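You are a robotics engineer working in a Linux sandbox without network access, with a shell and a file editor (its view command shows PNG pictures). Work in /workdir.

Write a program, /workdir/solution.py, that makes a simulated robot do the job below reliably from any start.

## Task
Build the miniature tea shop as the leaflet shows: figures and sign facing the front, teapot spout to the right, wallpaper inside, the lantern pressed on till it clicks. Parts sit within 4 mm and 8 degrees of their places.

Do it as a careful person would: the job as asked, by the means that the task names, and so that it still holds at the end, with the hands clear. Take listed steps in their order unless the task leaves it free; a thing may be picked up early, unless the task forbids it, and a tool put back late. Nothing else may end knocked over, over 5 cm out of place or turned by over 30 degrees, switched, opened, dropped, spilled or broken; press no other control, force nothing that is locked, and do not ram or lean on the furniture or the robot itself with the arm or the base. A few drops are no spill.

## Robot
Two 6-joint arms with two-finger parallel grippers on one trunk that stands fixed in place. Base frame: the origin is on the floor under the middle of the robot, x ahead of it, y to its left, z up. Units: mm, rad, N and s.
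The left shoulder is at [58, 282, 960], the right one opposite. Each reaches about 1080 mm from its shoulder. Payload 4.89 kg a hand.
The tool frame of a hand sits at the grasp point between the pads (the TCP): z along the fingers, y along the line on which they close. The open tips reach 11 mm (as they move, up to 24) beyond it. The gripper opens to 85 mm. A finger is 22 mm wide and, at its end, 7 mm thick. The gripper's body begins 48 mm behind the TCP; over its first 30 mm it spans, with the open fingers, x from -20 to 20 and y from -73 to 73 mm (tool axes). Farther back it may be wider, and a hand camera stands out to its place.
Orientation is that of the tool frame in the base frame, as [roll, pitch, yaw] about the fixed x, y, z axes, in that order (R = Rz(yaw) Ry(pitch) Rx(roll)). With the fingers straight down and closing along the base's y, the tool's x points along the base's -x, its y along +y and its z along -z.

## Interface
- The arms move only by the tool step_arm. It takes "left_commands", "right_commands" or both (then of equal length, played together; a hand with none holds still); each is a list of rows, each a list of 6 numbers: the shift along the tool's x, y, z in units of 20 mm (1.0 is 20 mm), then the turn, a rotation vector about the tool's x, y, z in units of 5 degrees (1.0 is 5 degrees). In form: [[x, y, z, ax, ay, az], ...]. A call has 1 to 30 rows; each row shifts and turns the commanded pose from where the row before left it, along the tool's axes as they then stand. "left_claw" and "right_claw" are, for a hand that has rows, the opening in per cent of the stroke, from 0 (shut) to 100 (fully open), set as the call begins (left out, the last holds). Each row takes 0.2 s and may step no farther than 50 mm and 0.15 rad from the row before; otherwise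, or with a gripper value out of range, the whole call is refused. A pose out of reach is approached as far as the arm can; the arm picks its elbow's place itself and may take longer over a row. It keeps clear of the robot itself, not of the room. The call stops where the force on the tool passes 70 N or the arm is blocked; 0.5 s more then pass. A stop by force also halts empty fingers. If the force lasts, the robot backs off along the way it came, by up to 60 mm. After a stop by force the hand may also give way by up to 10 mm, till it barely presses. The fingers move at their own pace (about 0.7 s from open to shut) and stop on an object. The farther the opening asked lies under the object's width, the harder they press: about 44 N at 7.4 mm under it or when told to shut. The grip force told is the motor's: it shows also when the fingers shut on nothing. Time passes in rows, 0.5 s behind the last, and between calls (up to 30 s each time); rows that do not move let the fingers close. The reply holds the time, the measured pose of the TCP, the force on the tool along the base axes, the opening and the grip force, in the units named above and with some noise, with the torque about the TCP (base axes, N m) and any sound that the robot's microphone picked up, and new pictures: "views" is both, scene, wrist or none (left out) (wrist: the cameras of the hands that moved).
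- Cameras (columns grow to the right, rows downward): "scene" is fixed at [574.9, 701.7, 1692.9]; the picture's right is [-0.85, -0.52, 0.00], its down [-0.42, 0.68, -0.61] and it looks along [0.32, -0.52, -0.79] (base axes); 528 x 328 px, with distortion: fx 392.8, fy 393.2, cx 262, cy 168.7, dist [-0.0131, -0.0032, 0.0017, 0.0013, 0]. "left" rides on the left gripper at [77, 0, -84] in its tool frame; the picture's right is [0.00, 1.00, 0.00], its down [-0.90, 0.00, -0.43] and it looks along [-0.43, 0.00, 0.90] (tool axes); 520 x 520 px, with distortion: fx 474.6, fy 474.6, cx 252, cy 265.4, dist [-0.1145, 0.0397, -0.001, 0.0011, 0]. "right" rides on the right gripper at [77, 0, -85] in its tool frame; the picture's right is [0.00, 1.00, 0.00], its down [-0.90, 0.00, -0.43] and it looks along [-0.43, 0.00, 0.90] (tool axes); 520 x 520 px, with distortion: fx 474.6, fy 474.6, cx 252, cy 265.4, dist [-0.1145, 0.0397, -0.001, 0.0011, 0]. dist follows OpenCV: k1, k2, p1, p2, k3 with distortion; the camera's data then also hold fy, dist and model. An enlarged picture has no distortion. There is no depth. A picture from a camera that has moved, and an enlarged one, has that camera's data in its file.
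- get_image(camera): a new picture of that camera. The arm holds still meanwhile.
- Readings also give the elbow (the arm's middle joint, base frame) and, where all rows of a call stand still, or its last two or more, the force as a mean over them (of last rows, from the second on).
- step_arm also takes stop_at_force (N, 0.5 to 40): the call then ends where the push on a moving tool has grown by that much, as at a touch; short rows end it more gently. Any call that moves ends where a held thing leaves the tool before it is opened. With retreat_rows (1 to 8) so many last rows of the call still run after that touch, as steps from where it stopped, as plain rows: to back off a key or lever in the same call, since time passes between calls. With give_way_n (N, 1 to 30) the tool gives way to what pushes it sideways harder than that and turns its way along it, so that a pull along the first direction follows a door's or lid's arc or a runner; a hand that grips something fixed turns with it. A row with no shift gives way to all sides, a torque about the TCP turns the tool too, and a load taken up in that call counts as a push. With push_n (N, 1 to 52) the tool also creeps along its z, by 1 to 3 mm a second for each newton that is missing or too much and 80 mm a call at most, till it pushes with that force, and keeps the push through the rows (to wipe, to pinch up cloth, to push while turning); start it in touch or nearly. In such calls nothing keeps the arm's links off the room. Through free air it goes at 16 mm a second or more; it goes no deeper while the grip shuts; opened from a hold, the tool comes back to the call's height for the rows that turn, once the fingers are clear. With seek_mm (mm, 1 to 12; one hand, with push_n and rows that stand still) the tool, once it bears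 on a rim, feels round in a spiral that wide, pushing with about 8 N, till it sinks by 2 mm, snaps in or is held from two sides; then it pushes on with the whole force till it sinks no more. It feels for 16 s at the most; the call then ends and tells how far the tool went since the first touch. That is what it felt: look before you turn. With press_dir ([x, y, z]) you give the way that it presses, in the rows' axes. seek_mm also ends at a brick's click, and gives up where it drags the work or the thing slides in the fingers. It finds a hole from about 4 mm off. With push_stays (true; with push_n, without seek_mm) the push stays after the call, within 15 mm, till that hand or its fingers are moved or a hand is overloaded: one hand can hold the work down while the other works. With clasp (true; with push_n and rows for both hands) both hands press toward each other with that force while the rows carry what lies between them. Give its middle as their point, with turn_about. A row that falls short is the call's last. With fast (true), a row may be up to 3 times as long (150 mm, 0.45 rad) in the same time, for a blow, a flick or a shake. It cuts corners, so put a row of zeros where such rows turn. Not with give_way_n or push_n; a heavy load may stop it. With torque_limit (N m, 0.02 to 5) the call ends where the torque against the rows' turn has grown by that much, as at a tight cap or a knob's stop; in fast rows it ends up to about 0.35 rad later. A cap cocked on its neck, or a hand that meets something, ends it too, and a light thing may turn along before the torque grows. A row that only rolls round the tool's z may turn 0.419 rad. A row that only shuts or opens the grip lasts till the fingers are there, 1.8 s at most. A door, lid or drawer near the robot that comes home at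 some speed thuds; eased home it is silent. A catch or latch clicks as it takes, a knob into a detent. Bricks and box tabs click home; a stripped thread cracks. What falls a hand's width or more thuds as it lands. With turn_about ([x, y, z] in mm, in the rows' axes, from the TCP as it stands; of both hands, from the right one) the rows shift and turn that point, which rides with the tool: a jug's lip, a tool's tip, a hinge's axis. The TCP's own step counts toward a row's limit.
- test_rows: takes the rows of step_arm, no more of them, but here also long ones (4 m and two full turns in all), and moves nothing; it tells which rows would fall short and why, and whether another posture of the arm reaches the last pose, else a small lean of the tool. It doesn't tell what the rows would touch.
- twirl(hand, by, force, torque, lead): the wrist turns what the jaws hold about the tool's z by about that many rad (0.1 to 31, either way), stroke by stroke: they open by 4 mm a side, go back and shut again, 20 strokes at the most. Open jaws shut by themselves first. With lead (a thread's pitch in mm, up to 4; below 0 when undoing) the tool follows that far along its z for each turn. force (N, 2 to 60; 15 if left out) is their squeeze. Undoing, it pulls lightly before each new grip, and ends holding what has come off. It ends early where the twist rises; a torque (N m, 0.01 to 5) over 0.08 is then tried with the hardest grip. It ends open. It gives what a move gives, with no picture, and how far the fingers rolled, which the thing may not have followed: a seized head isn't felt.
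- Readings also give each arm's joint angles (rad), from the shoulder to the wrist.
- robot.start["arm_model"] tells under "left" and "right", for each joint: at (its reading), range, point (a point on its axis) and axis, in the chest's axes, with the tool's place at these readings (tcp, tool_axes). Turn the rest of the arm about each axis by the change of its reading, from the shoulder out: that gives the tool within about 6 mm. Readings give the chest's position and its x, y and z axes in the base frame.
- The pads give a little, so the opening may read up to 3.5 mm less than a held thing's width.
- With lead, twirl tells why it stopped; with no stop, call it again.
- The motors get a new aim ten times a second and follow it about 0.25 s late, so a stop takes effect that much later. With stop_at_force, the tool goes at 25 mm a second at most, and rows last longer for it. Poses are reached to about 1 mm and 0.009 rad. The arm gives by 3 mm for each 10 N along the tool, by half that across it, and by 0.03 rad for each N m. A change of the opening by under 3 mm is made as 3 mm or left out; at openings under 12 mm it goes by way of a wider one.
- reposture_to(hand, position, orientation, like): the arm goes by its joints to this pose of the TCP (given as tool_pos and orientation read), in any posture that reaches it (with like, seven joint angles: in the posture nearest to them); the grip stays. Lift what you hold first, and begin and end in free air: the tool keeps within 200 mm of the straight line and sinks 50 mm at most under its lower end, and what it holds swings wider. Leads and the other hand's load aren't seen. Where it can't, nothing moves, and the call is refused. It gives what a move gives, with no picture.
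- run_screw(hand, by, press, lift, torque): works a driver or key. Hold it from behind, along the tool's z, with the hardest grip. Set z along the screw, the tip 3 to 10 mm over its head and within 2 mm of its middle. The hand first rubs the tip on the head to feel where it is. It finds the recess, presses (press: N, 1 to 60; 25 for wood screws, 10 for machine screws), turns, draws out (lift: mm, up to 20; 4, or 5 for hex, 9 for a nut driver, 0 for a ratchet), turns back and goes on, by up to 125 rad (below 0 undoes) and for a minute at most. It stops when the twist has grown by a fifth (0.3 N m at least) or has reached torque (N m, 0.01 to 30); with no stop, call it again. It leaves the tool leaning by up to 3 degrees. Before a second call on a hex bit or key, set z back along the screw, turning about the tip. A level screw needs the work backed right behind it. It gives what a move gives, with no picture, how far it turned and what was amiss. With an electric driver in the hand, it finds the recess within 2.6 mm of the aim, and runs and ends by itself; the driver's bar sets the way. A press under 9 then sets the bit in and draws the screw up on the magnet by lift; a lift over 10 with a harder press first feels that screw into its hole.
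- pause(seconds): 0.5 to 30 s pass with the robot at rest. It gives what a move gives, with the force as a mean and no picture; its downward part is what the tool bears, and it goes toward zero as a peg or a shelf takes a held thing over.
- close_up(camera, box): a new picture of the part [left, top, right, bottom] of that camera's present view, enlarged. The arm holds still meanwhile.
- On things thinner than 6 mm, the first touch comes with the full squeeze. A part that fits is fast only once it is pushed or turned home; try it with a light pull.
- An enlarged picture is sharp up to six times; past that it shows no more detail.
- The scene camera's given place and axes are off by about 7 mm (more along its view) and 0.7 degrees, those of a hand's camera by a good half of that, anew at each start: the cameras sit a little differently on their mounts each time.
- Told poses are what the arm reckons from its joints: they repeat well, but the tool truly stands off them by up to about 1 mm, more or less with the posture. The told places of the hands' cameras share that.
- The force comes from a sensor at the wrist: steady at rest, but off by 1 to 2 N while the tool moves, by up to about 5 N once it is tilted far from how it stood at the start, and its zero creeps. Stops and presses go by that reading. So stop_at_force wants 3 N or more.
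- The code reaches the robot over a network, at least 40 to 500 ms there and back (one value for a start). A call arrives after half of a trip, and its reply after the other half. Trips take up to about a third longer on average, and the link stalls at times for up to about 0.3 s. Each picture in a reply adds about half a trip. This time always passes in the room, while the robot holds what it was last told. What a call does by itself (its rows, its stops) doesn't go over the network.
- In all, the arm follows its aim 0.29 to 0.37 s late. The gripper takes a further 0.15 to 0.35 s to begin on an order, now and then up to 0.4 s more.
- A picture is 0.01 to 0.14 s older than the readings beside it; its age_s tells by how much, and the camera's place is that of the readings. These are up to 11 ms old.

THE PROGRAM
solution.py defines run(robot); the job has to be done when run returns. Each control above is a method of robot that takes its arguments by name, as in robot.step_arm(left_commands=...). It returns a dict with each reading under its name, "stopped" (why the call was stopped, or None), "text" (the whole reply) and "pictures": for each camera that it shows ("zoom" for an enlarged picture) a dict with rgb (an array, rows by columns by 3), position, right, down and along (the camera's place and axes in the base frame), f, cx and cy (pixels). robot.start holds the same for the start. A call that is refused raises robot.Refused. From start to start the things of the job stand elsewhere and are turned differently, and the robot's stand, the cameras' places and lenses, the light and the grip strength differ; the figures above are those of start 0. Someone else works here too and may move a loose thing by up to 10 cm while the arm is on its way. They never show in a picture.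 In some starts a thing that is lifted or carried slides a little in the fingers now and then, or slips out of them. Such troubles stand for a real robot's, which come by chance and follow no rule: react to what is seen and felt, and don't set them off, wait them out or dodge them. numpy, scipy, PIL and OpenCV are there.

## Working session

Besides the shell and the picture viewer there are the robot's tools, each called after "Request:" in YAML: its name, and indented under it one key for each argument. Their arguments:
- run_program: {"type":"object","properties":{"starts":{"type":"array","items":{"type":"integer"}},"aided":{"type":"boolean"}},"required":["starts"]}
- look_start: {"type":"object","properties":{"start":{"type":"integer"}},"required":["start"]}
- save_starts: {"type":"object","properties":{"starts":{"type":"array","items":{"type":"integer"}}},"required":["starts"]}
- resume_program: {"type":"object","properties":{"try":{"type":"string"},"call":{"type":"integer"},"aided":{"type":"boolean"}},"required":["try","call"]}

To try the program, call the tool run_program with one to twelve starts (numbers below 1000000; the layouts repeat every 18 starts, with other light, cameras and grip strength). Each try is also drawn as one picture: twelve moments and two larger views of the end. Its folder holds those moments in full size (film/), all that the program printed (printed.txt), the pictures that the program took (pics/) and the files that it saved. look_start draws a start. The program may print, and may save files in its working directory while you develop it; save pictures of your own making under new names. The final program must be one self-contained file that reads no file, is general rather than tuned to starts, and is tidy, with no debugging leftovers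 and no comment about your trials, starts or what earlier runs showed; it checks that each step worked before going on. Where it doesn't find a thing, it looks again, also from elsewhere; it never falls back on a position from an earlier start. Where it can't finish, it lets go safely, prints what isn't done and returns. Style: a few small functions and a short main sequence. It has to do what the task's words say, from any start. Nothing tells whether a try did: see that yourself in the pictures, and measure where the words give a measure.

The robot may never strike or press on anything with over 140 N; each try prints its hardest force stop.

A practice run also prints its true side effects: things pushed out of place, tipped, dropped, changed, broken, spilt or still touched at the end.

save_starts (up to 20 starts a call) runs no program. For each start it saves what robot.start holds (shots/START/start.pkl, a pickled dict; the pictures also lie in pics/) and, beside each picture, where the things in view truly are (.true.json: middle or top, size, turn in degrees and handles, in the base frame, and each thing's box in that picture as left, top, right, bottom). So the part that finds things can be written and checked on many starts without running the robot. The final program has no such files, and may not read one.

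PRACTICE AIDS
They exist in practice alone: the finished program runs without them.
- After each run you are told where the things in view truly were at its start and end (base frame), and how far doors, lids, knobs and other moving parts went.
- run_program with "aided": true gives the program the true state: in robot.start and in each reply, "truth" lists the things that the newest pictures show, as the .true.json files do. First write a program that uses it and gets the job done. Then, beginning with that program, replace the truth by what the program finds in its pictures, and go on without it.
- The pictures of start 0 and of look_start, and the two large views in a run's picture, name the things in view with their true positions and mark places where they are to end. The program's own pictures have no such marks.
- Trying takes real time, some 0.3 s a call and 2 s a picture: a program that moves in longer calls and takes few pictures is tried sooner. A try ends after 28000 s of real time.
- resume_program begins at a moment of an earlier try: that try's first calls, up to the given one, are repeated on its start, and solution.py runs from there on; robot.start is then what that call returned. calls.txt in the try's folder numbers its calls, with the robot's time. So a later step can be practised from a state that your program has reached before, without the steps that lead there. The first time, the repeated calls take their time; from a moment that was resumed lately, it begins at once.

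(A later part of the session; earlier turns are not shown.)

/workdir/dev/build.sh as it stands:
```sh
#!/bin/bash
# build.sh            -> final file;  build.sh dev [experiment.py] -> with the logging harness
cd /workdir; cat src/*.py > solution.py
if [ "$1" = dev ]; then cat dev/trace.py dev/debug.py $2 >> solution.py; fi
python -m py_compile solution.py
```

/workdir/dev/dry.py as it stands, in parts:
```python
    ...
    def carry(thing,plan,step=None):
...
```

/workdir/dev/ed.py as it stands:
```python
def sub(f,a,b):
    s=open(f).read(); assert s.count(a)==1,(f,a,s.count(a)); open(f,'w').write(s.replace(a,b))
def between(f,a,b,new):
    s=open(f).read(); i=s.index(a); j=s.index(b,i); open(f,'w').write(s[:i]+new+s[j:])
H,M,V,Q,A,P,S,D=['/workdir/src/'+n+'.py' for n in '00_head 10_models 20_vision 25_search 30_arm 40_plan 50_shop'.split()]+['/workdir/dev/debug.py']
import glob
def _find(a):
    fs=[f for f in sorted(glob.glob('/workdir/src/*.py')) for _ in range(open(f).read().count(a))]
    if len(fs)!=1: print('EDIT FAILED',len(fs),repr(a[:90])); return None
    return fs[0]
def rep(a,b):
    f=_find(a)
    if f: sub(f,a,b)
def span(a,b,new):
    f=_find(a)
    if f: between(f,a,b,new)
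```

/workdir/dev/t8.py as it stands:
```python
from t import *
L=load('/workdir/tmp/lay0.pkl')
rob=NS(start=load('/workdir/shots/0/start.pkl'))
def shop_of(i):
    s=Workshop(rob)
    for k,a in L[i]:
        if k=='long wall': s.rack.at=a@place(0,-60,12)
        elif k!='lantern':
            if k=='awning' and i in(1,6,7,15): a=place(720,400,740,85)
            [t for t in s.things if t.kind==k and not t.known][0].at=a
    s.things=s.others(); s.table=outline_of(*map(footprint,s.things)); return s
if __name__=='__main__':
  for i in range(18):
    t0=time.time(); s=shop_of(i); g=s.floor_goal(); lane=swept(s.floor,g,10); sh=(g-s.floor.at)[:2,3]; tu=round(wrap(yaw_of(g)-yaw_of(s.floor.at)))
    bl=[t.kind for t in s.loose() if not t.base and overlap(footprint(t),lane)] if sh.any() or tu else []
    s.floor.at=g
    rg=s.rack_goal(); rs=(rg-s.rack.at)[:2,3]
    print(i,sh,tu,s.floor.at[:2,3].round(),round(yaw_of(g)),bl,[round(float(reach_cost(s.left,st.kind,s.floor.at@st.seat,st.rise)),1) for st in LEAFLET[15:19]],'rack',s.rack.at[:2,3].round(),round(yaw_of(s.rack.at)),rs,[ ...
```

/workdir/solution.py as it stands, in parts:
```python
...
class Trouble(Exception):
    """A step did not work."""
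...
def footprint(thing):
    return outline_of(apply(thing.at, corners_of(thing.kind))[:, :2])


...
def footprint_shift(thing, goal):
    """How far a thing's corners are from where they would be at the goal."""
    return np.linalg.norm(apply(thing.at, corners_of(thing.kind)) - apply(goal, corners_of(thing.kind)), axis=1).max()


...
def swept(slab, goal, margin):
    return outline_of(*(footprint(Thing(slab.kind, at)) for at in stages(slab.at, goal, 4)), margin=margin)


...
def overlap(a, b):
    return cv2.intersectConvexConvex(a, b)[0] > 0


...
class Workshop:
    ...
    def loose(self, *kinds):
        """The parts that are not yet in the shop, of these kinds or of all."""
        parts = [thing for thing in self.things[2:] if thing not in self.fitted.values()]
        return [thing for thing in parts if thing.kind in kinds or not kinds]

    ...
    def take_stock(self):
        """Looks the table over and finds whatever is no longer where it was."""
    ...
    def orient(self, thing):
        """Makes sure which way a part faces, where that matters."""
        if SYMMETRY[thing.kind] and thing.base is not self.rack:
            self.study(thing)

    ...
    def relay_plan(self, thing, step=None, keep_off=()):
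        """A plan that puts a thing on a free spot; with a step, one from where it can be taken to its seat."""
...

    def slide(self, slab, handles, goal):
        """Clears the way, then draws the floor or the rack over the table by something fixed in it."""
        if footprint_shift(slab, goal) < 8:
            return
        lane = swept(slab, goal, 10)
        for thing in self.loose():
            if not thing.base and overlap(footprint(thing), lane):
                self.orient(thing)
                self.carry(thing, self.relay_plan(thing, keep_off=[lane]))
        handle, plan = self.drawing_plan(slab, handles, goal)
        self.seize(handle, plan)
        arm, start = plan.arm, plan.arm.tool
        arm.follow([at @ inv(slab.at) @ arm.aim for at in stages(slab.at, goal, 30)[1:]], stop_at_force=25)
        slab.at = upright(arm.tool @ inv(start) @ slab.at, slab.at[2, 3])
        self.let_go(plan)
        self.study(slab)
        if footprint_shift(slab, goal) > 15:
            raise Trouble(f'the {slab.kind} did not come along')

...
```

```bash
cd /workdir/dev; cat > /tmp/e.py <<'E'
from ed import *
rep("""        lane = swept(slab, goal, 10)
        for thing in self.loose():
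            if not thing.base and overlap(footprint(thing), lane):
                self.orient(thing)
                self.carry(thing, self.relay_plan(thing, keep_off=[lane]))
""", """        self.clear_way(slab, goal)
""")
rep("""    def slide(self, slab, handles, goal):""", """    def clear_way(self, slab, goal):
        \"\"\"Takes the loose parts out of a slab's way, and looks whether anything has been moved meanwhile.\"\"\"
        def obstacles():
            return [thing for thing in self.loose() if not thing.base and overlap(footprint(thing), lane)]

        start, lane = slab.at, swept(slab, goal, 10)
        if not obstacles():
            return
        for thing in obstacles():
            self.orient(thing)
            self.carry(thing, self.relay_plan(thing, keep_off=[lane]))
        self.take_stock()
        if obstacles() or footprint_shift(slab, start) > 12:
            raise Trouble(f'the way for the {slab.kind} is not as planned')

    def slide(self, slab, handles, goal):""")
E
PYTHONPATH=. python /tmp/e.py; cd ..; bash dev/build.sh; awk 'length>120' solution.py | wc -l; cd dev; timeout 300 python dry.py 6 8; cd ..; grep -n "#" solution.py | grep -v -- "-----" | sed 's/.*#//' | tr '\n' '|'; echo; grep -niE "truth|pickle|open\(|LOG\(|trial|earlier run|debug|start [0-9]" solution.py; grep -n "print(" solution.py; rm -rf src_c12; cp -r src src_c12; cp solution.py tmp/solution_042.py
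```

```text
0
6 F856,49,-156 r:plan by:floo floor[-60  15]-14 r:coun by:sign rack[-110   90]0 loL0 shL-28 shL0 by:sign rack[110 -90]0 awL0 siL0 fitted 19 loose 0 26s
7 F907,91,-88 r:urn r:plan r:bush by:floo floor[-160  -15]0 loL0 shL0 shL-12 awL0 siL0 fitted 19 loose 0 25s
 how many poses are judged at a time| as they show where the table shows as given| how deep the walls and the sign stand in the rack| where the origin is not at the foot| the least turn that leaves a thing as it was| what shows from above: colours, height, and radius or half length and half width| of a straightened picture, px| the part of the table that is searched, and the search grid| the least merit to find a thing, a fallen one, to confirm it| boxes bear other pieces| they differ with the light on a face| a full rack is spotted by its long wall| a plain back looks the same upside down| where the left arm's first two axes meet| its end, outward and upward in the arm's plane| how far to its side the forearm may go, since the table may stand by a wall| how far over a grip or a seat the hand stops to look| the part of the room that the height map covers| in the tool's frame| the least height of the pads| yaws at which the fingers close along a thing's y, and along its x| the cost of a hold that serves only to bring a thing nearer| the leaflet| the post, once the lantern has clicked onto it| where a seat is tried, across the thing| how far a thing may have slid down between the pads| what has a front and may roll between the pads| ---- moving about| ---- looking| its chequer fits in more than one place| its shelves do not show from above| ---- taking and putting| it may lie hidden from here| it is so short that the tips feel for its foot| the load may hide its few edges| else the hand's own camera sees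 it only edge-on| ---- making room and getting within reach| the counter covers the best handle| ---- the steps|
365:    logs = np.log(np.asarray(rgb, np.float32) + 8)
1053:def footprint(thing):
1075:    return outline_of(*(footprint(Thing(slab.kind, at)) for at in stages(slab.at, goal, 4)), margin=margin)
1520:            elif not any(distance_to(footprint(a), b.middle) < 0 for other in sound
1568:            if base and not (base.known and distance_to(footprint(base), at[:2, 3]) < 0):
1790:        taken, places = [footprint(other) for other in self.others(thing)] + list(keep_off), []
1792:        shapes = [footprint(Thing(thing.kind, place(yaw=yaw))) for yaw in yaws]
1831:        kind, taken = thing.kind, [footprint(other) for other in self.others(thing)]
1909:            return [thing for thing in self.loose() if not thing.base and overlap(footprint(thing), lane)]
1946:        loose = [(footprint(thing), 4 if thing.kind == 'awning' else 1) for thing in self.loose() if not thing.base]
1948:        rack, rack_lane = footprint(self.rack), swept(self.rack, drawn, 5)
1949:        gap = min(6, min(distance_to(a, corner) for a, b in permutations([rack, footprint(self.floor)])
1954:            shape, lane = footprint(moved), swept(self.floor, moved.at, 10)
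1974:            if not stays and overlap(swept(self.rack, goal, 5), footprint(self.floor)):
1976:            blocked = any(overlap(swept(self.rack, goal, 10), footprint(thing)) for thing in self.loose('awning'))
2079:                print(f'Mishap: {trouble}.')
2143:        print(f'Stopped: {trouble}. Not fitted: {", ".join(thing.kind for thing in shop.loose())}.')
```

```bash
cd /workdir; cmp solution.py tmp/solution_042.py && echo same; wc solution.py; python -m py_compile solution.py && echo ok; ls; ls tries 2>/dev/null | tail -5
```

```text
same
  2144  13771 108634 solution.py
ok
__pycache__
dev
pics
runs
shots
solution.py
src
src_c10
src_c11
src_c12
src_c2
src_c3
src_c5
src_c7
src_c9
start0
tmp
```

Request:
run_program:
  starts: [246,247,248,249,250,251,258,259,260,261,262,263]

```text
start 246: the program ran to its end; ended at 2032 s after 760 calls; force stops 0; side effects: none; picture: runs/042_start246/film.png
truly, at the start (base frame, mm): miniature shop floor middle [903.0, 55.0, 755.0], turned -175.0 degrees; miniature dresser middle [738.0, -434.0, 776.0], turned 26.0 degrees; miniature counter middle [973.0, -154.0, 760.0], turned -99.0 degrees; miniature tea urn middle [647.0, 38.0, 767.0], turned -13.0 degrees; miniature teapot middle [959.0, -251.0, 753.0], turned 140.0 degrees; miniature cake middle [893.0, -293.0, 749.0], turned -73.0 degrees; miniature table middle [807.0, -187.0, 758.0], turned 28.0 degrees; miniature stool middle [701.0, 39.0, 753.0], turned 74.0 degrees; miniature stool middle [810.0, -420.0, 753.0], turned 68.0 degrees; miniature plant pot middle [818.0, -88.0, 760.0], turned -93.0 degrees; miniature bush middle [911.0, -106.0, 762.0], turned -111.0 degrees; miniature lamp post middle [797.0, -355.0, 777.0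], turned -83.0 degrees; small cat figure middle [669.0, -144.0, 769.0], turned -89.0 degrees; small frog figure middle [681.0, -200.0, 768.0], turned -90.0 degrees; small rabbit figure middle [650.0, -291.0, 775.0], turned -79.0 degrees; long miniature wall middle [948.0, 400.0, 813.0], turned -99.0 degrees
truly, at the end (base frame, mm): miniature shop floor middle [786.0, 54.0, 755.0], turned -175.0 degrees; miniature dresser middle [868.0, 6.0, 798.0], turned -175.0 degrees; miniature counter middle [786.0, 47.0, 782.0], turned -175.0 degrees; miniature tea urn middle [711.0, -7.0, 789.0], turned 172.0 degrees; miniature teapot middle [823.0, 51.0, 806.0], turned -175.0 degrees; miniature cake middle [748.0, 44.0, 802.0], turned 111.0 degrees; miniature table middle [842.0, 119.0, 780.0], turned -148.0 degrees; miniature stool middle [796.0, 115.0, 775.0], turned -101.0 degrees; miniature stool middle [888.0, 122.0, 775.0], turned -71.0 degrees; miniature plant pot middle [729.0, 113.0, 782.0], turned 92.0 degrees; miniature bush middle [728.0, 113.0, 815.0], turned -61.0 degrees; miniature lamp post middle [668.0, 108.0, 799.0], turned 104.0 degrees; small cat figure middle [790.0, 2.0, 791.0], turned -175.0 degrees; small frog figure middle [888.0, 122.0, 808.0], turned -176.0 degrees; small rabbit figure middle [796.0, 115.0, 815.0], turned -176.0 degrees; long miniature wall middle [792.0, -28.0, 811.0], turned -175.0 degrees

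start 247: the program ran to its end; ended at 1991 s after 737 calls; force stops 0; side effects: none; picture: runs/042_start247/film.png
truly, at the start (base frame, mm): miniature shop floor middle [857.0, 111.0, 755.0], turned -85.0 degrees; miniature dresser middle [980.0, -302.0, 776.0], turned 123.0 degrees; miniature counter middle [937.0, -82.0, 760.0], turned -176.0 degrees; miniature tea urn middle [805.0, -209.0, 767.0], turned -108.0 degrees; miniature teapot middle [864.0, -141.0, 753.0], turned -94.0 degrees; miniature cake middle [842.0, -433.0, 749.0], turned 69.0 degrees; miniature table middle [1005.0, -162.0, 758.0], turned -85.0 degrees; miniature stool middle [670.0, 49.0, 753.0], turned 25.0 degrees; miniature stool middle [870.0, -350.0, 753.0], turned 172.0 degrees; miniature plant pot middle [730.0, -103.0, 760.0], turned -115.0 degrees; miniature bush middle [715.0, -327.0, 762.0], turned -65.0 degrees; miniature lamp post middle [933.0, -219.0, 777.0], turned 1.0 degrees; small cat figure middle [720.0, -172.0, 769.0], turned -73.0 degrees; small frog figure middle [670.0, -113.0, 768.0], turned -171.0 degrees; small rabbit figure middle [685.0, -254.0, 775.0], turned -170.0 degrees; long miniature wall middle [909.0, 456.0, 813.0], turned -74.0 degrees
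truly, at the end (base frame, mm): miniature shop floor middle [787.0, 84.0, 755.0], turned -86.0 degrees; miniature dresser middle [836.0, 165.0, 798.0], turned -86.0 degrees; miniature counter middle [793.0, 84.0, 782.0], turned -85.0 degrees; miniature teapot middle [790.0, 122.0, 806.0], turned -83.0 degrees; miniature cake middle [796.0, 47.0, 802.0], turned -16.0 degrees; miniature table middle [722.0, 141.0, 780.0], turned -17.0 degrees; miniature stool middle [725.0, 95.0, 775.0], turned -61.0 degrees; miniature stool middle [719.0, 187.0, 775.0], turned 86.0 degrees; miniature plant pot middle [727.0, 27.0, 782.0], turned 159.0 degrees; miniature bush middle [727.0, 27.0, 815.0], turned -151.0 degrees; miniature lamp post middle [732.0, -32.0, 799.0], turned 155.0 degrees; small cat figure middle [838.0, 88.0, 791.0], turned -85.0 degrees; small frog figure middle [719.0, 187.0, 808.0], turned -86.0 degrees; small rabbit figure middle [725.0, 95.0, 815.0], turned -87.0 degrees; long miniature wall middle [869.0, 90.0, 811.0], turned -86.0 degrees; short miniature wall middle [819.0, 213.0, 816.0], turned 4.0 degrees
Mishap: the awning is not where it was.

start 248: the program ran to its end; ended at 1837 s after 757 calls; force stops 0; side effects: none; picture: runs/042_start248/film.png
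truly, at the start (base frame, mm): miniature shop floor middle [818.0, 94.0, 755.0], turned 96.0 degrees; miniature dresser middle [933.0, -306.0, 776.0], turned 46.0 degrees; miniature counter middle [992.0, -185.0, 760.0], turned -167.0 degrees; miniature tea urn middle [965.0, -90.0, 767.0], turned 106.0 degrees; miniature teapot middle [835.0, -213.0, 753.0], turned -113.0 degrees; miniature cake middle [833.0, -377.0, 749.0], turned 146.0 degrees; miniature table middle [1010.0, -310.0, 758.0], turned -117.0 degrees; miniature stool middle [649.0, 76.0, 753.0], turned -119.0 degrees; miniature stool middle [941.0, -367.0, 753.0], turned -3.0 degrees; miniature plant pot middle [805.0, -114.0, 760.0], turned -99.0 degrees; miniature bush middle [730.0, -311.0, 762.0], turned -152.0 degrees; miniature lamp post middle [762.0, -384.0, 777.0], turned -10.0 degrees; small cat figure middle [669.0, -85.0, 769.0], turned -73.0 degrees; small frog figure middle [687.0, -192.0, 768.0], turned -71.0 degrees; small rabbit figure middle [761.0, -184.0, 775.0], turned -117.0 degrees; long miniature wall middle [994.0, 439.0, 813.0], turned -83.0 degrees
truly, at the end (base frame, mm): miniature shop floor middle [789.0, 66.0, 755.0], turned 95.0 degrees; miniature dresser middle [742.0, -17.0, 798.0], turned 95.0 degrees; miniature counter middle [783.0, 66.0, 782.0], turned -85.0 degrees; miniature teapot middle [787.0, 28.0, 806.0], turned 95.0 degrees; miniature cake middle [780.0, 104.0, 802.0], turned -74.0 degrees; miniature table middle [855.0, 10.0, 780.0], turned -136.0 degrees; miniature stool middle [851.0, 56.0, 775.0], turned -23.0 degrees; miniature plant pot middle [848.0, 124.0, 782.0], turned -98.0 degrees; miniature bush middle [848.0, 123.0, 815.0], turned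 73.0 degrees; miniature lamp post middle [842.0, 184.0, 799.0], turned -145.0 degrees; small cat figure middle [737.0, 61.0, 791.0], turned 96.0 degrees; small frog figure middle [859.0, -36.0, 808.0], turned 94.0 degrees; small rabbit figure middle [850.0, 56.0, 815.0], turned 94.0 degrees; long miniature wall middle [708.0, 58.0, 811.0], turned 95.0 degrees; short miniature wall middle [760.0, -63.0, 816.0], turned -175.0 degrees; short miniature wall middle [736.0, 188.0, 816.0], turned 5.0 degrees

start 249: the program ran to its end; ended at 3248 s after 1049 calls; force stops 0; side effects: none; picture: runs/042_start249/film.png
truly, at the start (base frame, mm): miniature shop floor middle [876.0, 155.0, 755.0], turned -89.0 degrees; miniature dresser middle [1000.0, -32.0, 776.0], turned -148.0 degrees; miniature counter middle [983.0, -134.0, 760.0], turned 1.0 degrees; miniature tea urn middle [1067.0, 250.0, 767.0], turned 123.0 degrees; miniature teapot middle [837.0, -153.0, 753.0], turned -102.0 degrees; miniature cake middle [983.0, -226.0, 749.0], turned -135.0 degrees; miniature table middle [805.0, -282.0, 758.0], turned -125.0 degrees; miniature stool middle [1038.0, -242.0, 753.0], turned -55.0 degrees; miniature stool middle [672.0, 100.0, 753.0], turned 92.0 degrees; miniature plant pot middle [848.0, -68.0, 760.0], turned -83.0 degrees; miniature bush middle [775.0, -91.0, 762.0], turned 67.0 degrees; miniature lamp post middle [874.0, -283.0, 777.0], turned 4.0 degrees; small cat figure middle [697.0, 17.0, 769.0], turned -91.0 degrees; small frog figure middle [664.0, -45.0, 768.0], turned -65.0 degrees; small rabbit figure middle [674.0, -233.0, 775.0], turned -86.0 degrees; long miniature wall middle [933.0, 522.0, 813.0], turned -78.0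 degrees
truly, at the end (base frame, mm): miniature shop floor middle [806.0, 109.0, 755.0], turned -75.0 degrees; miniature counter middle [811.0, 111.0, 782.0], turned 106.0 degrees; miniature tea urn middle [880.0, 47.0, 789.0], turned -1.0 degrees; miniature teapot middle [801.0, 147.0, 806.0], turned -74.0 degrees; miniature cake middle [821.0, 74.0, 802.0], turned -180.0 degrees; miniature table middle [732.0, 153.0, 780.0], turned 160.0 degrees; miniature stool middle [719.0, 198.0, 775.0], turned 30.0 degrees; miniature stool middle [744.0, 109.0, 775.0], turned 17.0 degrees; miniature plant pot middle [758.0, 42.0, 782.0], turned -153.0 degrees; miniature bush middle [759.0, 42.0, 815.0], turned -32.0 degrees; miniature lamp post middle [774.0, -16.0, 799.0], turned -70.0 degrees; small cat figure middle [856.0, 123.0, 791.0], turned -74.0 degrees; small frog figure middle [720.0, 197.0, 808.0], turned -76.0 degrees; small rabbit figure middle [744.0, 109.0, 815.0], turned -76.0 degrees; long miniature wall middle [885.0, 131.0, 811.0], turned -75.0 degrees; short miniature wall middle [813.0, 242.0, 816.0], turned 15.0 degrees
Mishap: something is in the way to the awning.
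Mishap: the short wall slipped out of the fingers.
Mishap: the short wall does not go into its place.

start 250: the program ran to its end; ended at 2227 s after 862 calls; force stops 0; side effects: none; picture: runs/042_start250/film.png
truly, at the start (base frame, mm): miniature shop floor middle [858.0, 55.0, 755.0], turned -29.0 degrees; miniature dresser middle [765.0, -415.0, 776.0], turned -15.0 degrees; miniature counter middle [983.0, -269.0, 760.0], turned -89.0 degrees; miniature tea urn middle [633.0, -47.0, 767.0], turned -43.0 degrees; miniature teapot middle [912.0, -226.0, 753.0], turned 64.0 degrees; miniature cake middle [981.0, -387.0, 749.0], turned 69.0 degrees; miniature table middle [995.0, -143.0, 758.0], turned 18.0 degrees; miniature stool middle [896.0, -403.0, 753.0], turned -135.0 degrees; miniature stool middle [786.0, -328.0, 753.0], turned -78.0 degrees; miniature plant pot middle [841.0, -154.0, 760.0], turned -116.0 degrees; miniature bush middle [867.0, -486.0, 762.0], turned 17.0 degrees; miniature lamp post middle [845.0, -315.0, 777.0], turned 59.0 degrees; small cat figure middle [744.0, -223.0, 769.0], turned -62.0 degrees; small frog figure middle [681.0, -141.0, 768.0], turned 111.0 degrees; small rabbit figure middle [688.0, -292.0, 775.0], turned -79.0 degrees; long miniature wall middle [959.0, 371.0, 813.0], turned -87.0 degrees
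truly, at the end (base frame, mm): miniature shop floor middle [768.0, 100.0, 755.0], turned -1.0 degrees; miniature dresser middle [692.0, 156.0, 798.0], turned -1.0 degrees; miniature counter middle [768.0, 106.0, 782.0], turned -1.0 degrees; miniature tea urn middle [849.0, 153.0, 789.0], turned -45.0 degrees; miniature teapot middle [730.0, 106.0, 806.0], turned 0.0 degrees; miniature cake middle [807.0, 105.0, 802.0], turned 103.0 degrees; miniature table middle [706.0, 40.0, 780.0], turned 172.0 degrees; miniature stool middle [752.0, 40.0, 775.0], turned -136.0 degrees; miniature stool middle [660.0, 41.0, 775.0], turned -78.0 degrees; miniature plant pot middle [819.0, 35.0, 782.0], turned -116.0 degrees; miniature bush middle [819.0, 35.0, 815.0], turned 15.0 degrees; miniature lamp post middle [879.0, 34.0, 799.0], turned -87.0 degrees; small cat figure middle [769.0, 152.0, 791.0], turned 0.0 degrees; small frog figure middle [659.0, 41.0, 808.0], turned -3.0 degrees; small rabbit figure middle [751.0, 40.0, 815.0], turned -2.0 degrees; long miniature wall middle [770.0, 182.0, 811.0], turned -1.0 degrees
Mishap: the left hand was stopped on its way (stopped in row 11 (left hand): the force on the tool changed by as much as was asked; the commanded pose now lies on the row's line, as far along as the tool got).

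start 251: the program ran to its end; ended at 2044 s after 787 calls; force stops 0; side effects: none; picture: runs/042_start251/film.png
truly, at the start (base frame, mm): miniature shop floor middle [827.0, 21.0, 755.0], turned -12.0 degrees; miniature dresser middle [910.0, -367.0, 776.0], turned 105.0 degrees; miniature counter middle [950.0, -209.0, 760.0], turned -85.0 degrees; miniature tea urn middle [633.0, -65.0, 767.0], turned -125.0 degrees; miniature teapot middle [754.0, -167.0, 753.0], turned -103.0 degrees; miniature cake middle [1033.0, -251.0, 749.0], turned -153.0 degrees; miniature table middle [1037.0, -94.0, 758.0], turned 117.0 degrees; miniature stool middle [646.0, -369.0, 753.0], turned 169.0 degrees; miniature stool middle [798.0, -306.0, 753.0], turned -78.0 degrees; miniature plant pot middle [833.0, -176.0, 760.0], turned -108.0 degrees; miniature bush middle [630.0, 64.0, 762.0], turned 107.0 degrees; miniature lamp post middle [701.0, -449.0, 777.0], turned -35.0 degrees; small cat figure middle [794.0, -253.0, 769.0], turned -69.0 degrees; small frog figure middle [695.0, -214.0, 768.0], turned -77.0 degrees; small rabbit figure middle [656.0, -294.0, 775.0], turned 172.0 degrees; long miniature wall middle [980.0, 357.0, 813.0], turned -112.0 degrees
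truly, at the end (base frame, mm): miniature shop floor middle [759.0, 67.0, 755.0], turned 1.0 degrees; miniature dresser middle [680.0, 119.0, 798.0], turned 1.0 degrees; miniature counter middle [759.0, 73.0, 782.0], turned 1.0 degrees; miniature tea urn middle [838.0, 123.0, 789.0], turned -124.0 degrees; miniature teapot middle [721.0, 71.0, 806.0], turned 1.0 degrees; miniature cake middle [797.0, 74.0, 802.0], turned 173.0 degrees; miniature table middle [698.0, 5.0, 780.0], turned -12.0 degrees; miniature stool middle [652.0, 4.0, 775.0], turned 171.0 degrees; miniature bush middle [812.0, 4.0, 815.0], turned 107.0 degrees; miniature lamp post middle [873.0, 5.0, 799.0], turned 136.0 degrees; small cat figure middle [758.0, 119.0, 791.0], turned 1.0 degrees; small frog figure middle [652.0, 4.0, 808.0], turned 0.0 degrees; small rabbit figure middle [745.0, 6.0, 815.0], turned 0.0 degrees; long miniature wall middle [757.0, 149.0, 811.0], turned 1.0 degrees; short miniature wall middle [632.0, 105.0, 816.0], turned 91.0 degrees; short miniature wall middle [884.0, 112.0, 816.0], turned -89.0 degrees
Mishap: the long wall slipped out of the fingers.

start 258: the program ran to its end; ended at 2274 s after 849 calls; force stops 0; side effects: none; picture: runs/042_start258/film.png
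truly, at the start (base frame, mm): miniature shop floor middle [856.0, 49.0, 755.0], turned -156.0 degrees; miniature dresser middle [802.0, -354.0, 776.0], turned -93.0 degrees; miniature counter middle [1017.0, -221.0, 760.0], turned 109.0 degrees; miniature tea urn middle [846.0, -133.0, 767.0], turned -97.0 degrees; miniature teapot middle [932.0, -228.0, 753.0], turned -74.0 degrees; miniature cake middle [720.0, -439.0, 749.0], turned -146.0 degrees; miniature table middle [936.0, -319.0, 758.0], turned -78.0 degrees; miniature stool middle [835.0, -212.0, 753.0], turned 156.0 degrees; miniature stool middle [881.0, -350.0, 753.0], turned 174.0 degrees; miniature plant pot middle [655.0, -49.0, 760.0], turned -94.0 degrees; miniature bush middle [663.0, -363.0, 762.0], turned -85.0 degrees; miniature lamp post middle [1025.0, -319.0, 777.0], turned -37.0 degrees; small cat figure middle [661.0, -139.0, 769.0], turned -89.0 degrees; small frog figure middle [678.0, -258.0, 768.0], turned -75.0 degrees; small rabbit figure middle [776.0, -228.0, 775.0], turned -72.0 degrees; long miniature wall middle [1048.0, 400.0, 813.0], turned -70.0 degrees
truly, at the end (base frame, mm): miniature shop floor middle [797.0, 65.0, 755.0], turned -169.0 degrees; miniature dresser middle [884.0, 26.0, 798.0], turned -169.0 degrees; miniature counter middle [799.0, 59.0, 782.0], turned -169.0 degrees; miniature tea urn middle [729.0, -3.0, 789.0], turned 119.0 degrees; miniature teapot middle [836.0, 67.0, 806.0], turned -169.0 degrees; miniature cake middle [761.0, 52.0, 802.0], turned 46.0 degrees; miniature table middle [848.0, 135.0, 780.0], turned 52.0 degrees; miniature stool middle [803.0, 127.0, 775.0], turned -16.0 degrees; miniature stool middle [893.0, 144.0, 775.0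], turned -33.0 degrees; miniature plant pot middle [734.0, 119.0, 782.0], turned 96.0 degrees; miniature bush middle [735.0, 119.0, 815.0], turned 106.0 degrees; miniature lamp post middle [676.0, 108.0, 799.0], turned -40.0 degrees; small cat figure middle [807.0, 14.0, 791.0], turned -170.0 degrees; small frog figure middle [893.0, 145.0, 808.0], turned -172.0 degrees; small rabbit figure middle [803.0, 127.0, 815.0], turned -170.0 degrees; long miniature wall middle [812.0, -16.0, 811.0], turned -169.0 degrees

start 259: the program ran to its end; ended at 2705 s after 983 calls; force stops 0; side effects: none; picture: runs/042_start259/film.png
truly, at the start (base frame, mm): miniature shop floor middle [907.0, 91.0, 755.0], turned -88.0 degrees; miniature dresser middle [820.0, -223.0, 776.0], turned -95.0 degrees; miniature counter middle [992.0, -269.0, 760.0], turned 63.0 degrees; miniature tea urn middle [705.0, 128.0, 767.0], turned -78.0 degrees; miniature teapot middle [882.0, -231.0, 753.0], turned -90.0 degrees; miniature cake middle [957.0, -136.0, 749.0], turned 139.0 degrees; miniature table middle [872.0, -99.0, 758.0], turned 30.0 degrees; miniature stool middle [661.0, -388.0, 753.0], turned 83.0 degrees; miniature stool middle [785.0, -308.0, 753.0], turned -58.0 degrees; miniature plant pot middle [699.0, -23.0, 760.0], turned -131.0 degrees; miniature bush middle [758.0, 21.0, 762.0], turned 13.0 degrees; miniature lamp post middle [810.0, -410.0, 777.0], turned -147.0 degrees; small cat figure middle [668.0, -150.0, 769.0], turned -70.0 degrees; small frog figure middle [797.0, -131.0, 768.0], turned -75.0 degrees; small rabbit figure middle [663.0, -312.0, 775.0], turned -11.0 degrees; long miniature wall middle [935.0, 400.0, 813.0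], turned -90.0 degrees
truly, at the end (base frame, mm): miniature shop floor middle [737.0, 76.0, 755.0], turned -88.0 degrees; miniature dresser middle [789.0, 156.0, 798.0], turned -89.0 degrees; miniature counter middle [743.0, 76.0, 782.0], turned 92.0 degrees; miniature tea urn middle [794.0, -3.0, 789.0], turned -165.0 degrees; miniature teapot middle [742.0, 114.0, 806.0], turned -89.0 degrees; miniature cake middle [745.0, 38.0, 802.0], turned -155.0 degrees; miniature table middle [675.0, 136.0, 780.0], turned -59.0 degrees; miniature stool middle [674.0, 182.0, 775.0], turned -15.0 degrees; miniature stool middle [677.0, 90.0, 775.0], turned -147.0 degrees; miniature plant pot middle [674.0, 22.0, 782.0], turned 138.0 degrees; miniature bush middle [674.0, 23.0, 815.0], turned -75.0 degrees; miniature lamp post middle [676.0, -38.0, 799.0], turned 124.0 degrees; small cat figure middle [789.0, 78.0, 791.0], turned -88.0 degrees; small frog figure middle [674.0, 183.0, 808.0], turned -90.0 degrees; small rabbit figure middle [677.0, 89.0, 815.0], turned -90.0 degrees; long miniature wall middle [819.0, 78.0, 811.0], turned -88.0 degrees
Mishap: the counter slipped out of the fingers.
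Mishap: the left hand was stopped on its way (stopped in row 10 (left hand): the held thing left the tool; the commanded pose is now the measured one).
Mishap: the short wall slipped out of the fingers.

start 260: the program ran to its end; ended at 2687 s after 1043 calls; force stops 0; side effects: none; picture: runs/042_start260/film.png
truly, at the start (base frame, mm): miniature shop floor middle [883.0, 47.0, 755.0], turned -88.0 degrees; miniature dresser middle [891.0, -352.0, 776.0], turned -160.0 degrees; miniature counter middle [849.0, -467.0, 760.0], turned -56.0 degrees; miniature tea urn middle [857.0, -161.0, 767.0], turned -23.0 degrees; miniature teapot middle [888.0, -232.0, 753.0], turned -80.0 degrees; miniature cake middle [1023.0, -88.0, 749.0], turned 79.0 degrees; miniature table middle [984.0, -161.0, 758.0], turned 86.0 degrees; miniature stool middle [718.0, -222.0, 753.0], turned -167.0 degrees; miniature stool middle [774.0, -268.0, 753.0], turned -16.0 degrees; miniature plant pot middle [794.0, -183.0, 760.0], turned -9.0 degrees; miniature bush middle [1011.0, -248.0, 762.0], turned 141.0 degrees; miniature lamp post middle [734.0, -27.0, 777.0], turned -98.0 degrees; small cat figure middle [668.0, -104.0, 769.0], turned -76.0 degrees; small frog figure middle [658.0, -189.0, 768.0], turned -116.0 degrees; small rabbit figure middle [756.0, -388.0, 775.0], turned -67.0 degrees; long miniature wall middle [995.0, 374.0, 813.0], turned -95.0 degrees
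truly, at the end (base frame, mm): miniature shop floor middle [744.0, 76.0, 755.0], turned -88.0 degrees; miniature counter middle [750.0, 77.0, 782.0], turned 93.0 degrees; miniature tea urn middle [800.0, -3.0, 789.0], turned -111.0 degrees; miniature teapot middle [748.0, 114.0, 806.0], turned -91.0 degrees; miniature cake middle [752.0, 39.0, 802.0], turned 141.0 degrees; miniature table middle [682.0, 137.0, 780.0], turned -172.0 degrees; miniature stool middle [684.0, 90.0, 775.0], turned 90.0 degrees; miniature stool middle [680.0, 182.0, 775.0], turned -105.0 degrees; miniature plant pot middle [682.0, 22.0, 782.0], turned -98.0 degrees; miniature bush middle [682.0, 22.0, 815.0], turned -147.0 degrees; miniature lamp post middle [683.0, -37.0, 799.0], turned 172.0 degrees; small cat figure middle [795.0, 77.0, 791.0], turned -89.0 degrees; small frog figure middle [680.0, 182.0, 808.0], turned -91.0 degrees; small rabbit figure middle [684.0, 90.0, 815.0], turned -89.0 degrees; long miniature wall middle [826.0, 79.0, 811.0], turned -88.0 degrees; short miniature wall middle [782.0, 203.0, 816.0], turned 2.0 degrees
Mishap: the left hand was stopped on its way (stopped in row 9 (left hand): the held thing left the tool; the commanded pose is now the measured one).
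Mishap: the left hand was stopped on its way (stopped in row 6 (left hand): the held thing left the tool; the commanded pose is now the measured one).

start 261: the program ran to its end; ended at 2431 s after 903 calls; force stops 0; side effects: none; picture: runs/042_start261/film.png
truly, at the start (base frame, mm): miniature shop floor middle [889.0, -6.0, 755.0], turned -91.0 degrees; miniature dresser middle [830.0, -489.0, 776.0], turned 76.0 degrees; miniature counter middle [739.0, -524.0, 760.0], turned -79.0 degrees; miniature tea urn middle [674.0, -129.0, 767.0], turned 170.0 degrees; miniature teapot middle [877.0, -269.0, 753.0], turned -81.0 degrees; miniature cake middle [980.0, -302.0, 749.0], turned -17.0 degrees; miniature table middle [733.0, 26.0, 758.0], turned 125.0 degrees; miniature stool middle [904.0, -213.0, 753.0], turned 67.0 degrees; miniature stool middle [743.0, -411.0, 753.0], turned -160.0 degrees; miniature plant pot middle [755.0, -209.0, 760.0], turned -87.0 degrees; miniature bush middle [666.0, -38.0, 762.0], turned -20.0 degrees; miniature lamp post middle [892.0, -344.0, 777.0], turned -158.0 degrees; small cat figure middle [801.0, -305.0, 769.0], turned -79.0 degrees; small frog figure middle [680.0, -306.0, 768.0], turned -79.0 degrees; small rabbit figure middle [665.0, -374.0, 775.0], turned -80.0 degrees; long miniature wall middle [1003.0, 312.0, 813.0], turned -91.0 degrees
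truly, at the end (base frame, mm): miniature shop floor middle [761.0, 9.0, 755.0], turned -91.0 degrees; miniature counter middle [767.0, 10.0, 782.0], turned 90.0 degrees; miniature teapot middle [767.0, 47.0, 806.0], turned -95.0 degrees; miniature cake middle [766.0, -28.0, 802.0], turned 109.0 degrees; miniature table middle [702.0, 72.0, 780.0], turned 35.0 degrees; miniature stool middle [701.0, 27.0, 775.0], turned -21.0 degrees; miniature stool middle [703.0, 119.0, 775.0], turned 110.0 degrees; miniature plant pot middle [696.0, -41.0, 782.0], turned -178.0 degrees; miniature bush middle [696.0, -42.0, 815.0], turned -110.0 degrees; miniature lamp post middle [695.0, -101.0, 799.0], turned 111.0 degrees; small frog figure middle [703.0, 119.0, 808.0], turned -92.0 degrees; small rabbit figure middle [701.0, 26.0, 815.0], turned -92.0 degrees; long miniature wall middle [843.0, 8.0, 811.0], turned -91.0 degrees; short miniature wall middle [805.0, 135.0, 816.0], turned -1.0 degrees; short miniature wall middle [801.0, -117.0, 816.0], turned 179.0 degrees; striped awning middle [803.0, 9.0, 879.0], turned -91.0 degrees
Mishap: the right hand was stopped on its way (stopped in row 4 (right hand): the held thing left the tool; the commanded pose is now the measured one).

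start 262: the program ran to its end; ended at 2418 s after 832 calls; force stops 0; side effects: none; picture: runs/042_start262/film.png
truly, at the start (base frame, mm): miniature shop floor middle [794.0, 64.0, 755.0], turned -177.0 degrees; miniature dresser middle [761.0, -87.0, 776.0], turned 177.0 degrees; miniature counter middle [895.0, -119.0, 760.0], turned -179.0 degrees; miniature tea urn middle [805.0, -194.0, 767.0], turned 122.0 degrees; miniature teapot middle [875.0, -261.0, 753.0], turned -85.0 degrees; miniature cake middle [805.0, -432.0, 749.0], turned -82.0 degrees; miniature table middle [989.0, -278.0, 758.0], turned 21.0 degrees; miniature stool middle [983.0, -358.0, 753.0], turned 173.0 degrees; miniature stool middle [673.0, -395.0, 753.0], turned 132.0 degrees; miniature plant pot middle [689.0, -95.0, 760.0], turned -121.0 degrees; miniature bush middle [952.0, -195.0, 762.0], turned -113.0 degrees; miniature lamp post middle [819.0, -313.0, 777.0], turned 89.0 degrees; small cat figure middle [682.0, -157.0, 769.0], turned -91.0 degrees; small frog figure middle [708.0, -222.0, 768.0], turned -70.0 degrees; small rabbit figure middle [663.0, -339.0, 775.0], turned -102.0 degrees; long miniature wall middle [1024.0, 376.0, 813.0], turned -86.0 degrees
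truly, at the end (base frame, mm): miniature shop floor middle [794.0, 64.0, 755.0], turned -177.0 degrees; miniature dresser middle [875.0, 13.0, 798.0], turned -177.0 degrees; miniature counter middle [795.0, 58.0, 782.0], turned -178.0 degrees; miniature tea urn middle [717.0, 5.0, 789.0], turned -56.0 degrees; miniature teapot middle [832.0, 59.0, 806.0], turned -177.0 degrees; miniature cake middle [757.0, 56.0, 802.0], turned 101.0 degrees; miniature table middle [853.0, 126.0, 780.0], turned 104.0 degrees; miniature stool middle [808.0, 124.0, 775.0], turned -144.0 degrees; miniature stool middle [900.0, 129.0, 775.0], turned 140.0 degrees; miniature plant pot middle [739.0, 125.0, 782.0], turned 61.0 degrees; miniature bush middle [739.0, 125.0, 815.0], turned -74.0 degrees; miniature lamp post middle [680.0, 122.0, 799.0], turned -88.0 degrees; small cat figure middle [797.0, 12.0, 791.0], turned -176.0 degrees; small frog figure middle [900.0, 129.0, 808.0], turned -180.0 degrees; small rabbit figure middle [808.0, 124.0, 815.0], turned -178.0 degrees; long miniature wall middle [799.0, -18.0, 811.0], turned -177.0 degrees
Mishap: the fingers did not close on the teapot.

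start 263: the program ran to its end; ended at 1844 s after 709 calls; force stops 0; side effects: none; picture: runs/042_start263/film.png
truly, at the start (base frame, mm): miniature shop floor middle [915.0, 126.0, 755.0], turned -91.0 degrees; miniature dresser middle [886.0, -257.0, 776.0], turned 19.0 degrees; miniature counter middle [996.0, -96.0, 760.0], turned 162.0 degrees; miniature tea urn middle [811.0, -228.0, 767.0], turned -90.0 degrees; miniature teapot middle [887.0, -76.0, 753.0], turned 112.0 degrees; miniature cake middle [975.0, -174.0, 749.0], turned -150.0 degrees; miniature table middle [908.0, -170.0, 758.0], turned 6.0 degrees; miniature stool middle [738.0, -257.0, 753.0], turned -95.0 degrees; miniature stool middle [749.0, 60.0, 753.0], turned -87.0 degrees; miniature plant pot middle [663.0, -20.0, 760.0], turned -71.0 degrees; miniature bush middle [1054.0, -208.0, 762.0], turned -67.0 degrees; miniature lamp post middle [815.0, -127.0, 777.0], turned 133.0 degrees; small cat figure middle [670.0, 84.0, 769.0], turned 127.0 degrees; small frog figure middle [655.0, -150.0, 768.0], turned -89.0 degrees; small rabbit figure middle [737.0, -109.0, 775.0], turned -107.0 degrees; long miniature wall middle [902.0, 485.0, 813.0], turned -107.0 degrees
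truly, at the end (base frame, mm): miniature shop floor middle [796.0, 95.0, 755.0], turned -91.0 degrees; miniature counter middle [803.0, 95.0, 782.0], turned -91.0 degrees; miniature teapot middle [803.0, 132.0, 806.0], turned -90.0 degrees; miniature cake middle [801.0, 57.0, 802.0], turned -85.0 degrees; miniature table middle [738.0, 158.0, 780.0], turned 170.0 degrees; miniature stool middle [738.0, 204.0, 775.0], turned 174.0 degrees; miniature stool middle [736.0, 112.0, 775.0], turned -178.0 degrees; miniature plant pot middle [732.0, 44.0, 782.0], turned -161.0 degrees; miniature bush middle [732.0, 44.0, 815.0], turned 3.0 degrees; miniature lamp post middle [731.0, -16.0, 799.0], turned 43.0 degrees; small frog figure middle [738.0, 204.0, 808.0], turned -92.0 degrees; small rabbit figure middle [736.0, 112.0, 815.0], turned -91.0 degrees; long miniature wall middle [878.0, 94.0, 811.0], turned -91.0 degrees; short miniature wall middle [840.0, 221.0, 816.0], turned 0.0 degrees; short miniature wall middle [837.0, -32.0, 816.0], turned 179.0 degrees; striped awning middle [839.0, 94.0, 879.0], turned -90.0 degrees
```

```bash
cd /workdir/dev; cat fin.py; python fin.py 042; for s in /workdir/runs/042_start*; do echo == $s; cat $s/printed.txt; ls $s | tr '\n' ' '; echo; done
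```

```text
import sys,glob,cv2,numpy as np
# fin.py RUN : of the last four hand pictures the one that shows most of the shop's inside
ims=[]
for d in sorted(sum([glob.glob(f'/workdir/runs/{p}*') for p in sys.argv[1:]],[])):
    fs=sorted(glob.glob(d+'/pics/*.png'),key=lambda f:int(f.split('/')[-1].split('_')[0]))[-4:]
    def score(im):
        h,s,v=cv2.cvtColor(im,cv2.COLOR_BGR2HSV).transpose(2,0,1); return ((h>75)&(h<112)&(s>70)&(v>50)).sum()
    im=max(map(cv2.imread,fs),key=score)[::-1,::-1][40:500,30:490]
    im=cv2.resize(im,(390,390),interpolation=cv2.INTER_AREA); cv2.putText(im,d[-3:],(3,14),0,.5,(0,255,255),1); ims.append(im)
while len(ims)%4: ims.append(ims[0]*0)
cv2.imwrite('/workdir/tmp/a.png',np.vstack([np.hstack(ims[i:i+4]) for i in range(0,len(ims),4)]))
== /workdir/runs/042_start246
calls.txt film film.png pics printed.txt solution.py 
== /workdir/runs/042_start247
Mishap: the awning is not where it was.
calls.txt film film.png pics printed.txt solution.py 
== /workdir/runs/042_start248
calls.txt film film.png pics printed.txt solution.py 
== /workdir/runs/042_start249
Mishap: something is in the way to the awning.
Mishap: the short wall slipped out of the fingers.
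Mishap: the short wall does not go into its place.
calls.txt film film.png pics printed.txt solution.py 
== /workdir/runs/042_start250
Mishap: the left hand was stopped on its way (stopped in row 11 (left hand): the force on the tool changed by as much as was asked; the commanded pose now lies on the row's line, as far along as the tool got).
calls.txt film film.png pics printed.txt solution.py 
== /workdir/runs/042_start251
Mishap: the long wall slipped out of the fingers.
calls.txt film film.png pics printed.txt solution.py 
== /workdir/runs/042_start258
calls.txt film film.png pics printed.txt solution.py 
== /workdir/runs/042_start259
Mishap: the counter slipped out of the fingers.
Mishap: the left hand was stopped on its way (stopped in row 10 (left hand): the held thing left the tool; the commanded pose is now the measured one).
Mishap: the short wall slipped out of the fingers.
calls.txt film film.png pics printed.txt solution.py 
== /workdir/runs/042_start260
Mishap: the left hand was stopped on its way (stopped in row 9 (left hand): the held thing left the tool; the commanded pose is now the measured one).
Mishap: the left hand was stopped on its way (stopped in row 6 (left hand): the held thing left the tool; the commanded pose is now the measured one).
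calls.txt film film.png pics printed.txt solution.py 
== /workdir/runs/042_start261
Mishap: the right hand was stopped on its way (stopped in row 4 (right hand): the held thing left the tool; the commanded pose is now the measured one).
calls.txt film film.png pics printed.txt solution.py 
== /workdir/runs/042_start262
Mishap: the fingers did not close on the teapot.
calls.txt film film.png pics printed.txt solution.py 
== /workdir/runs/042_start263
calls.txt film film.png pics printed.txt solution.py 
```

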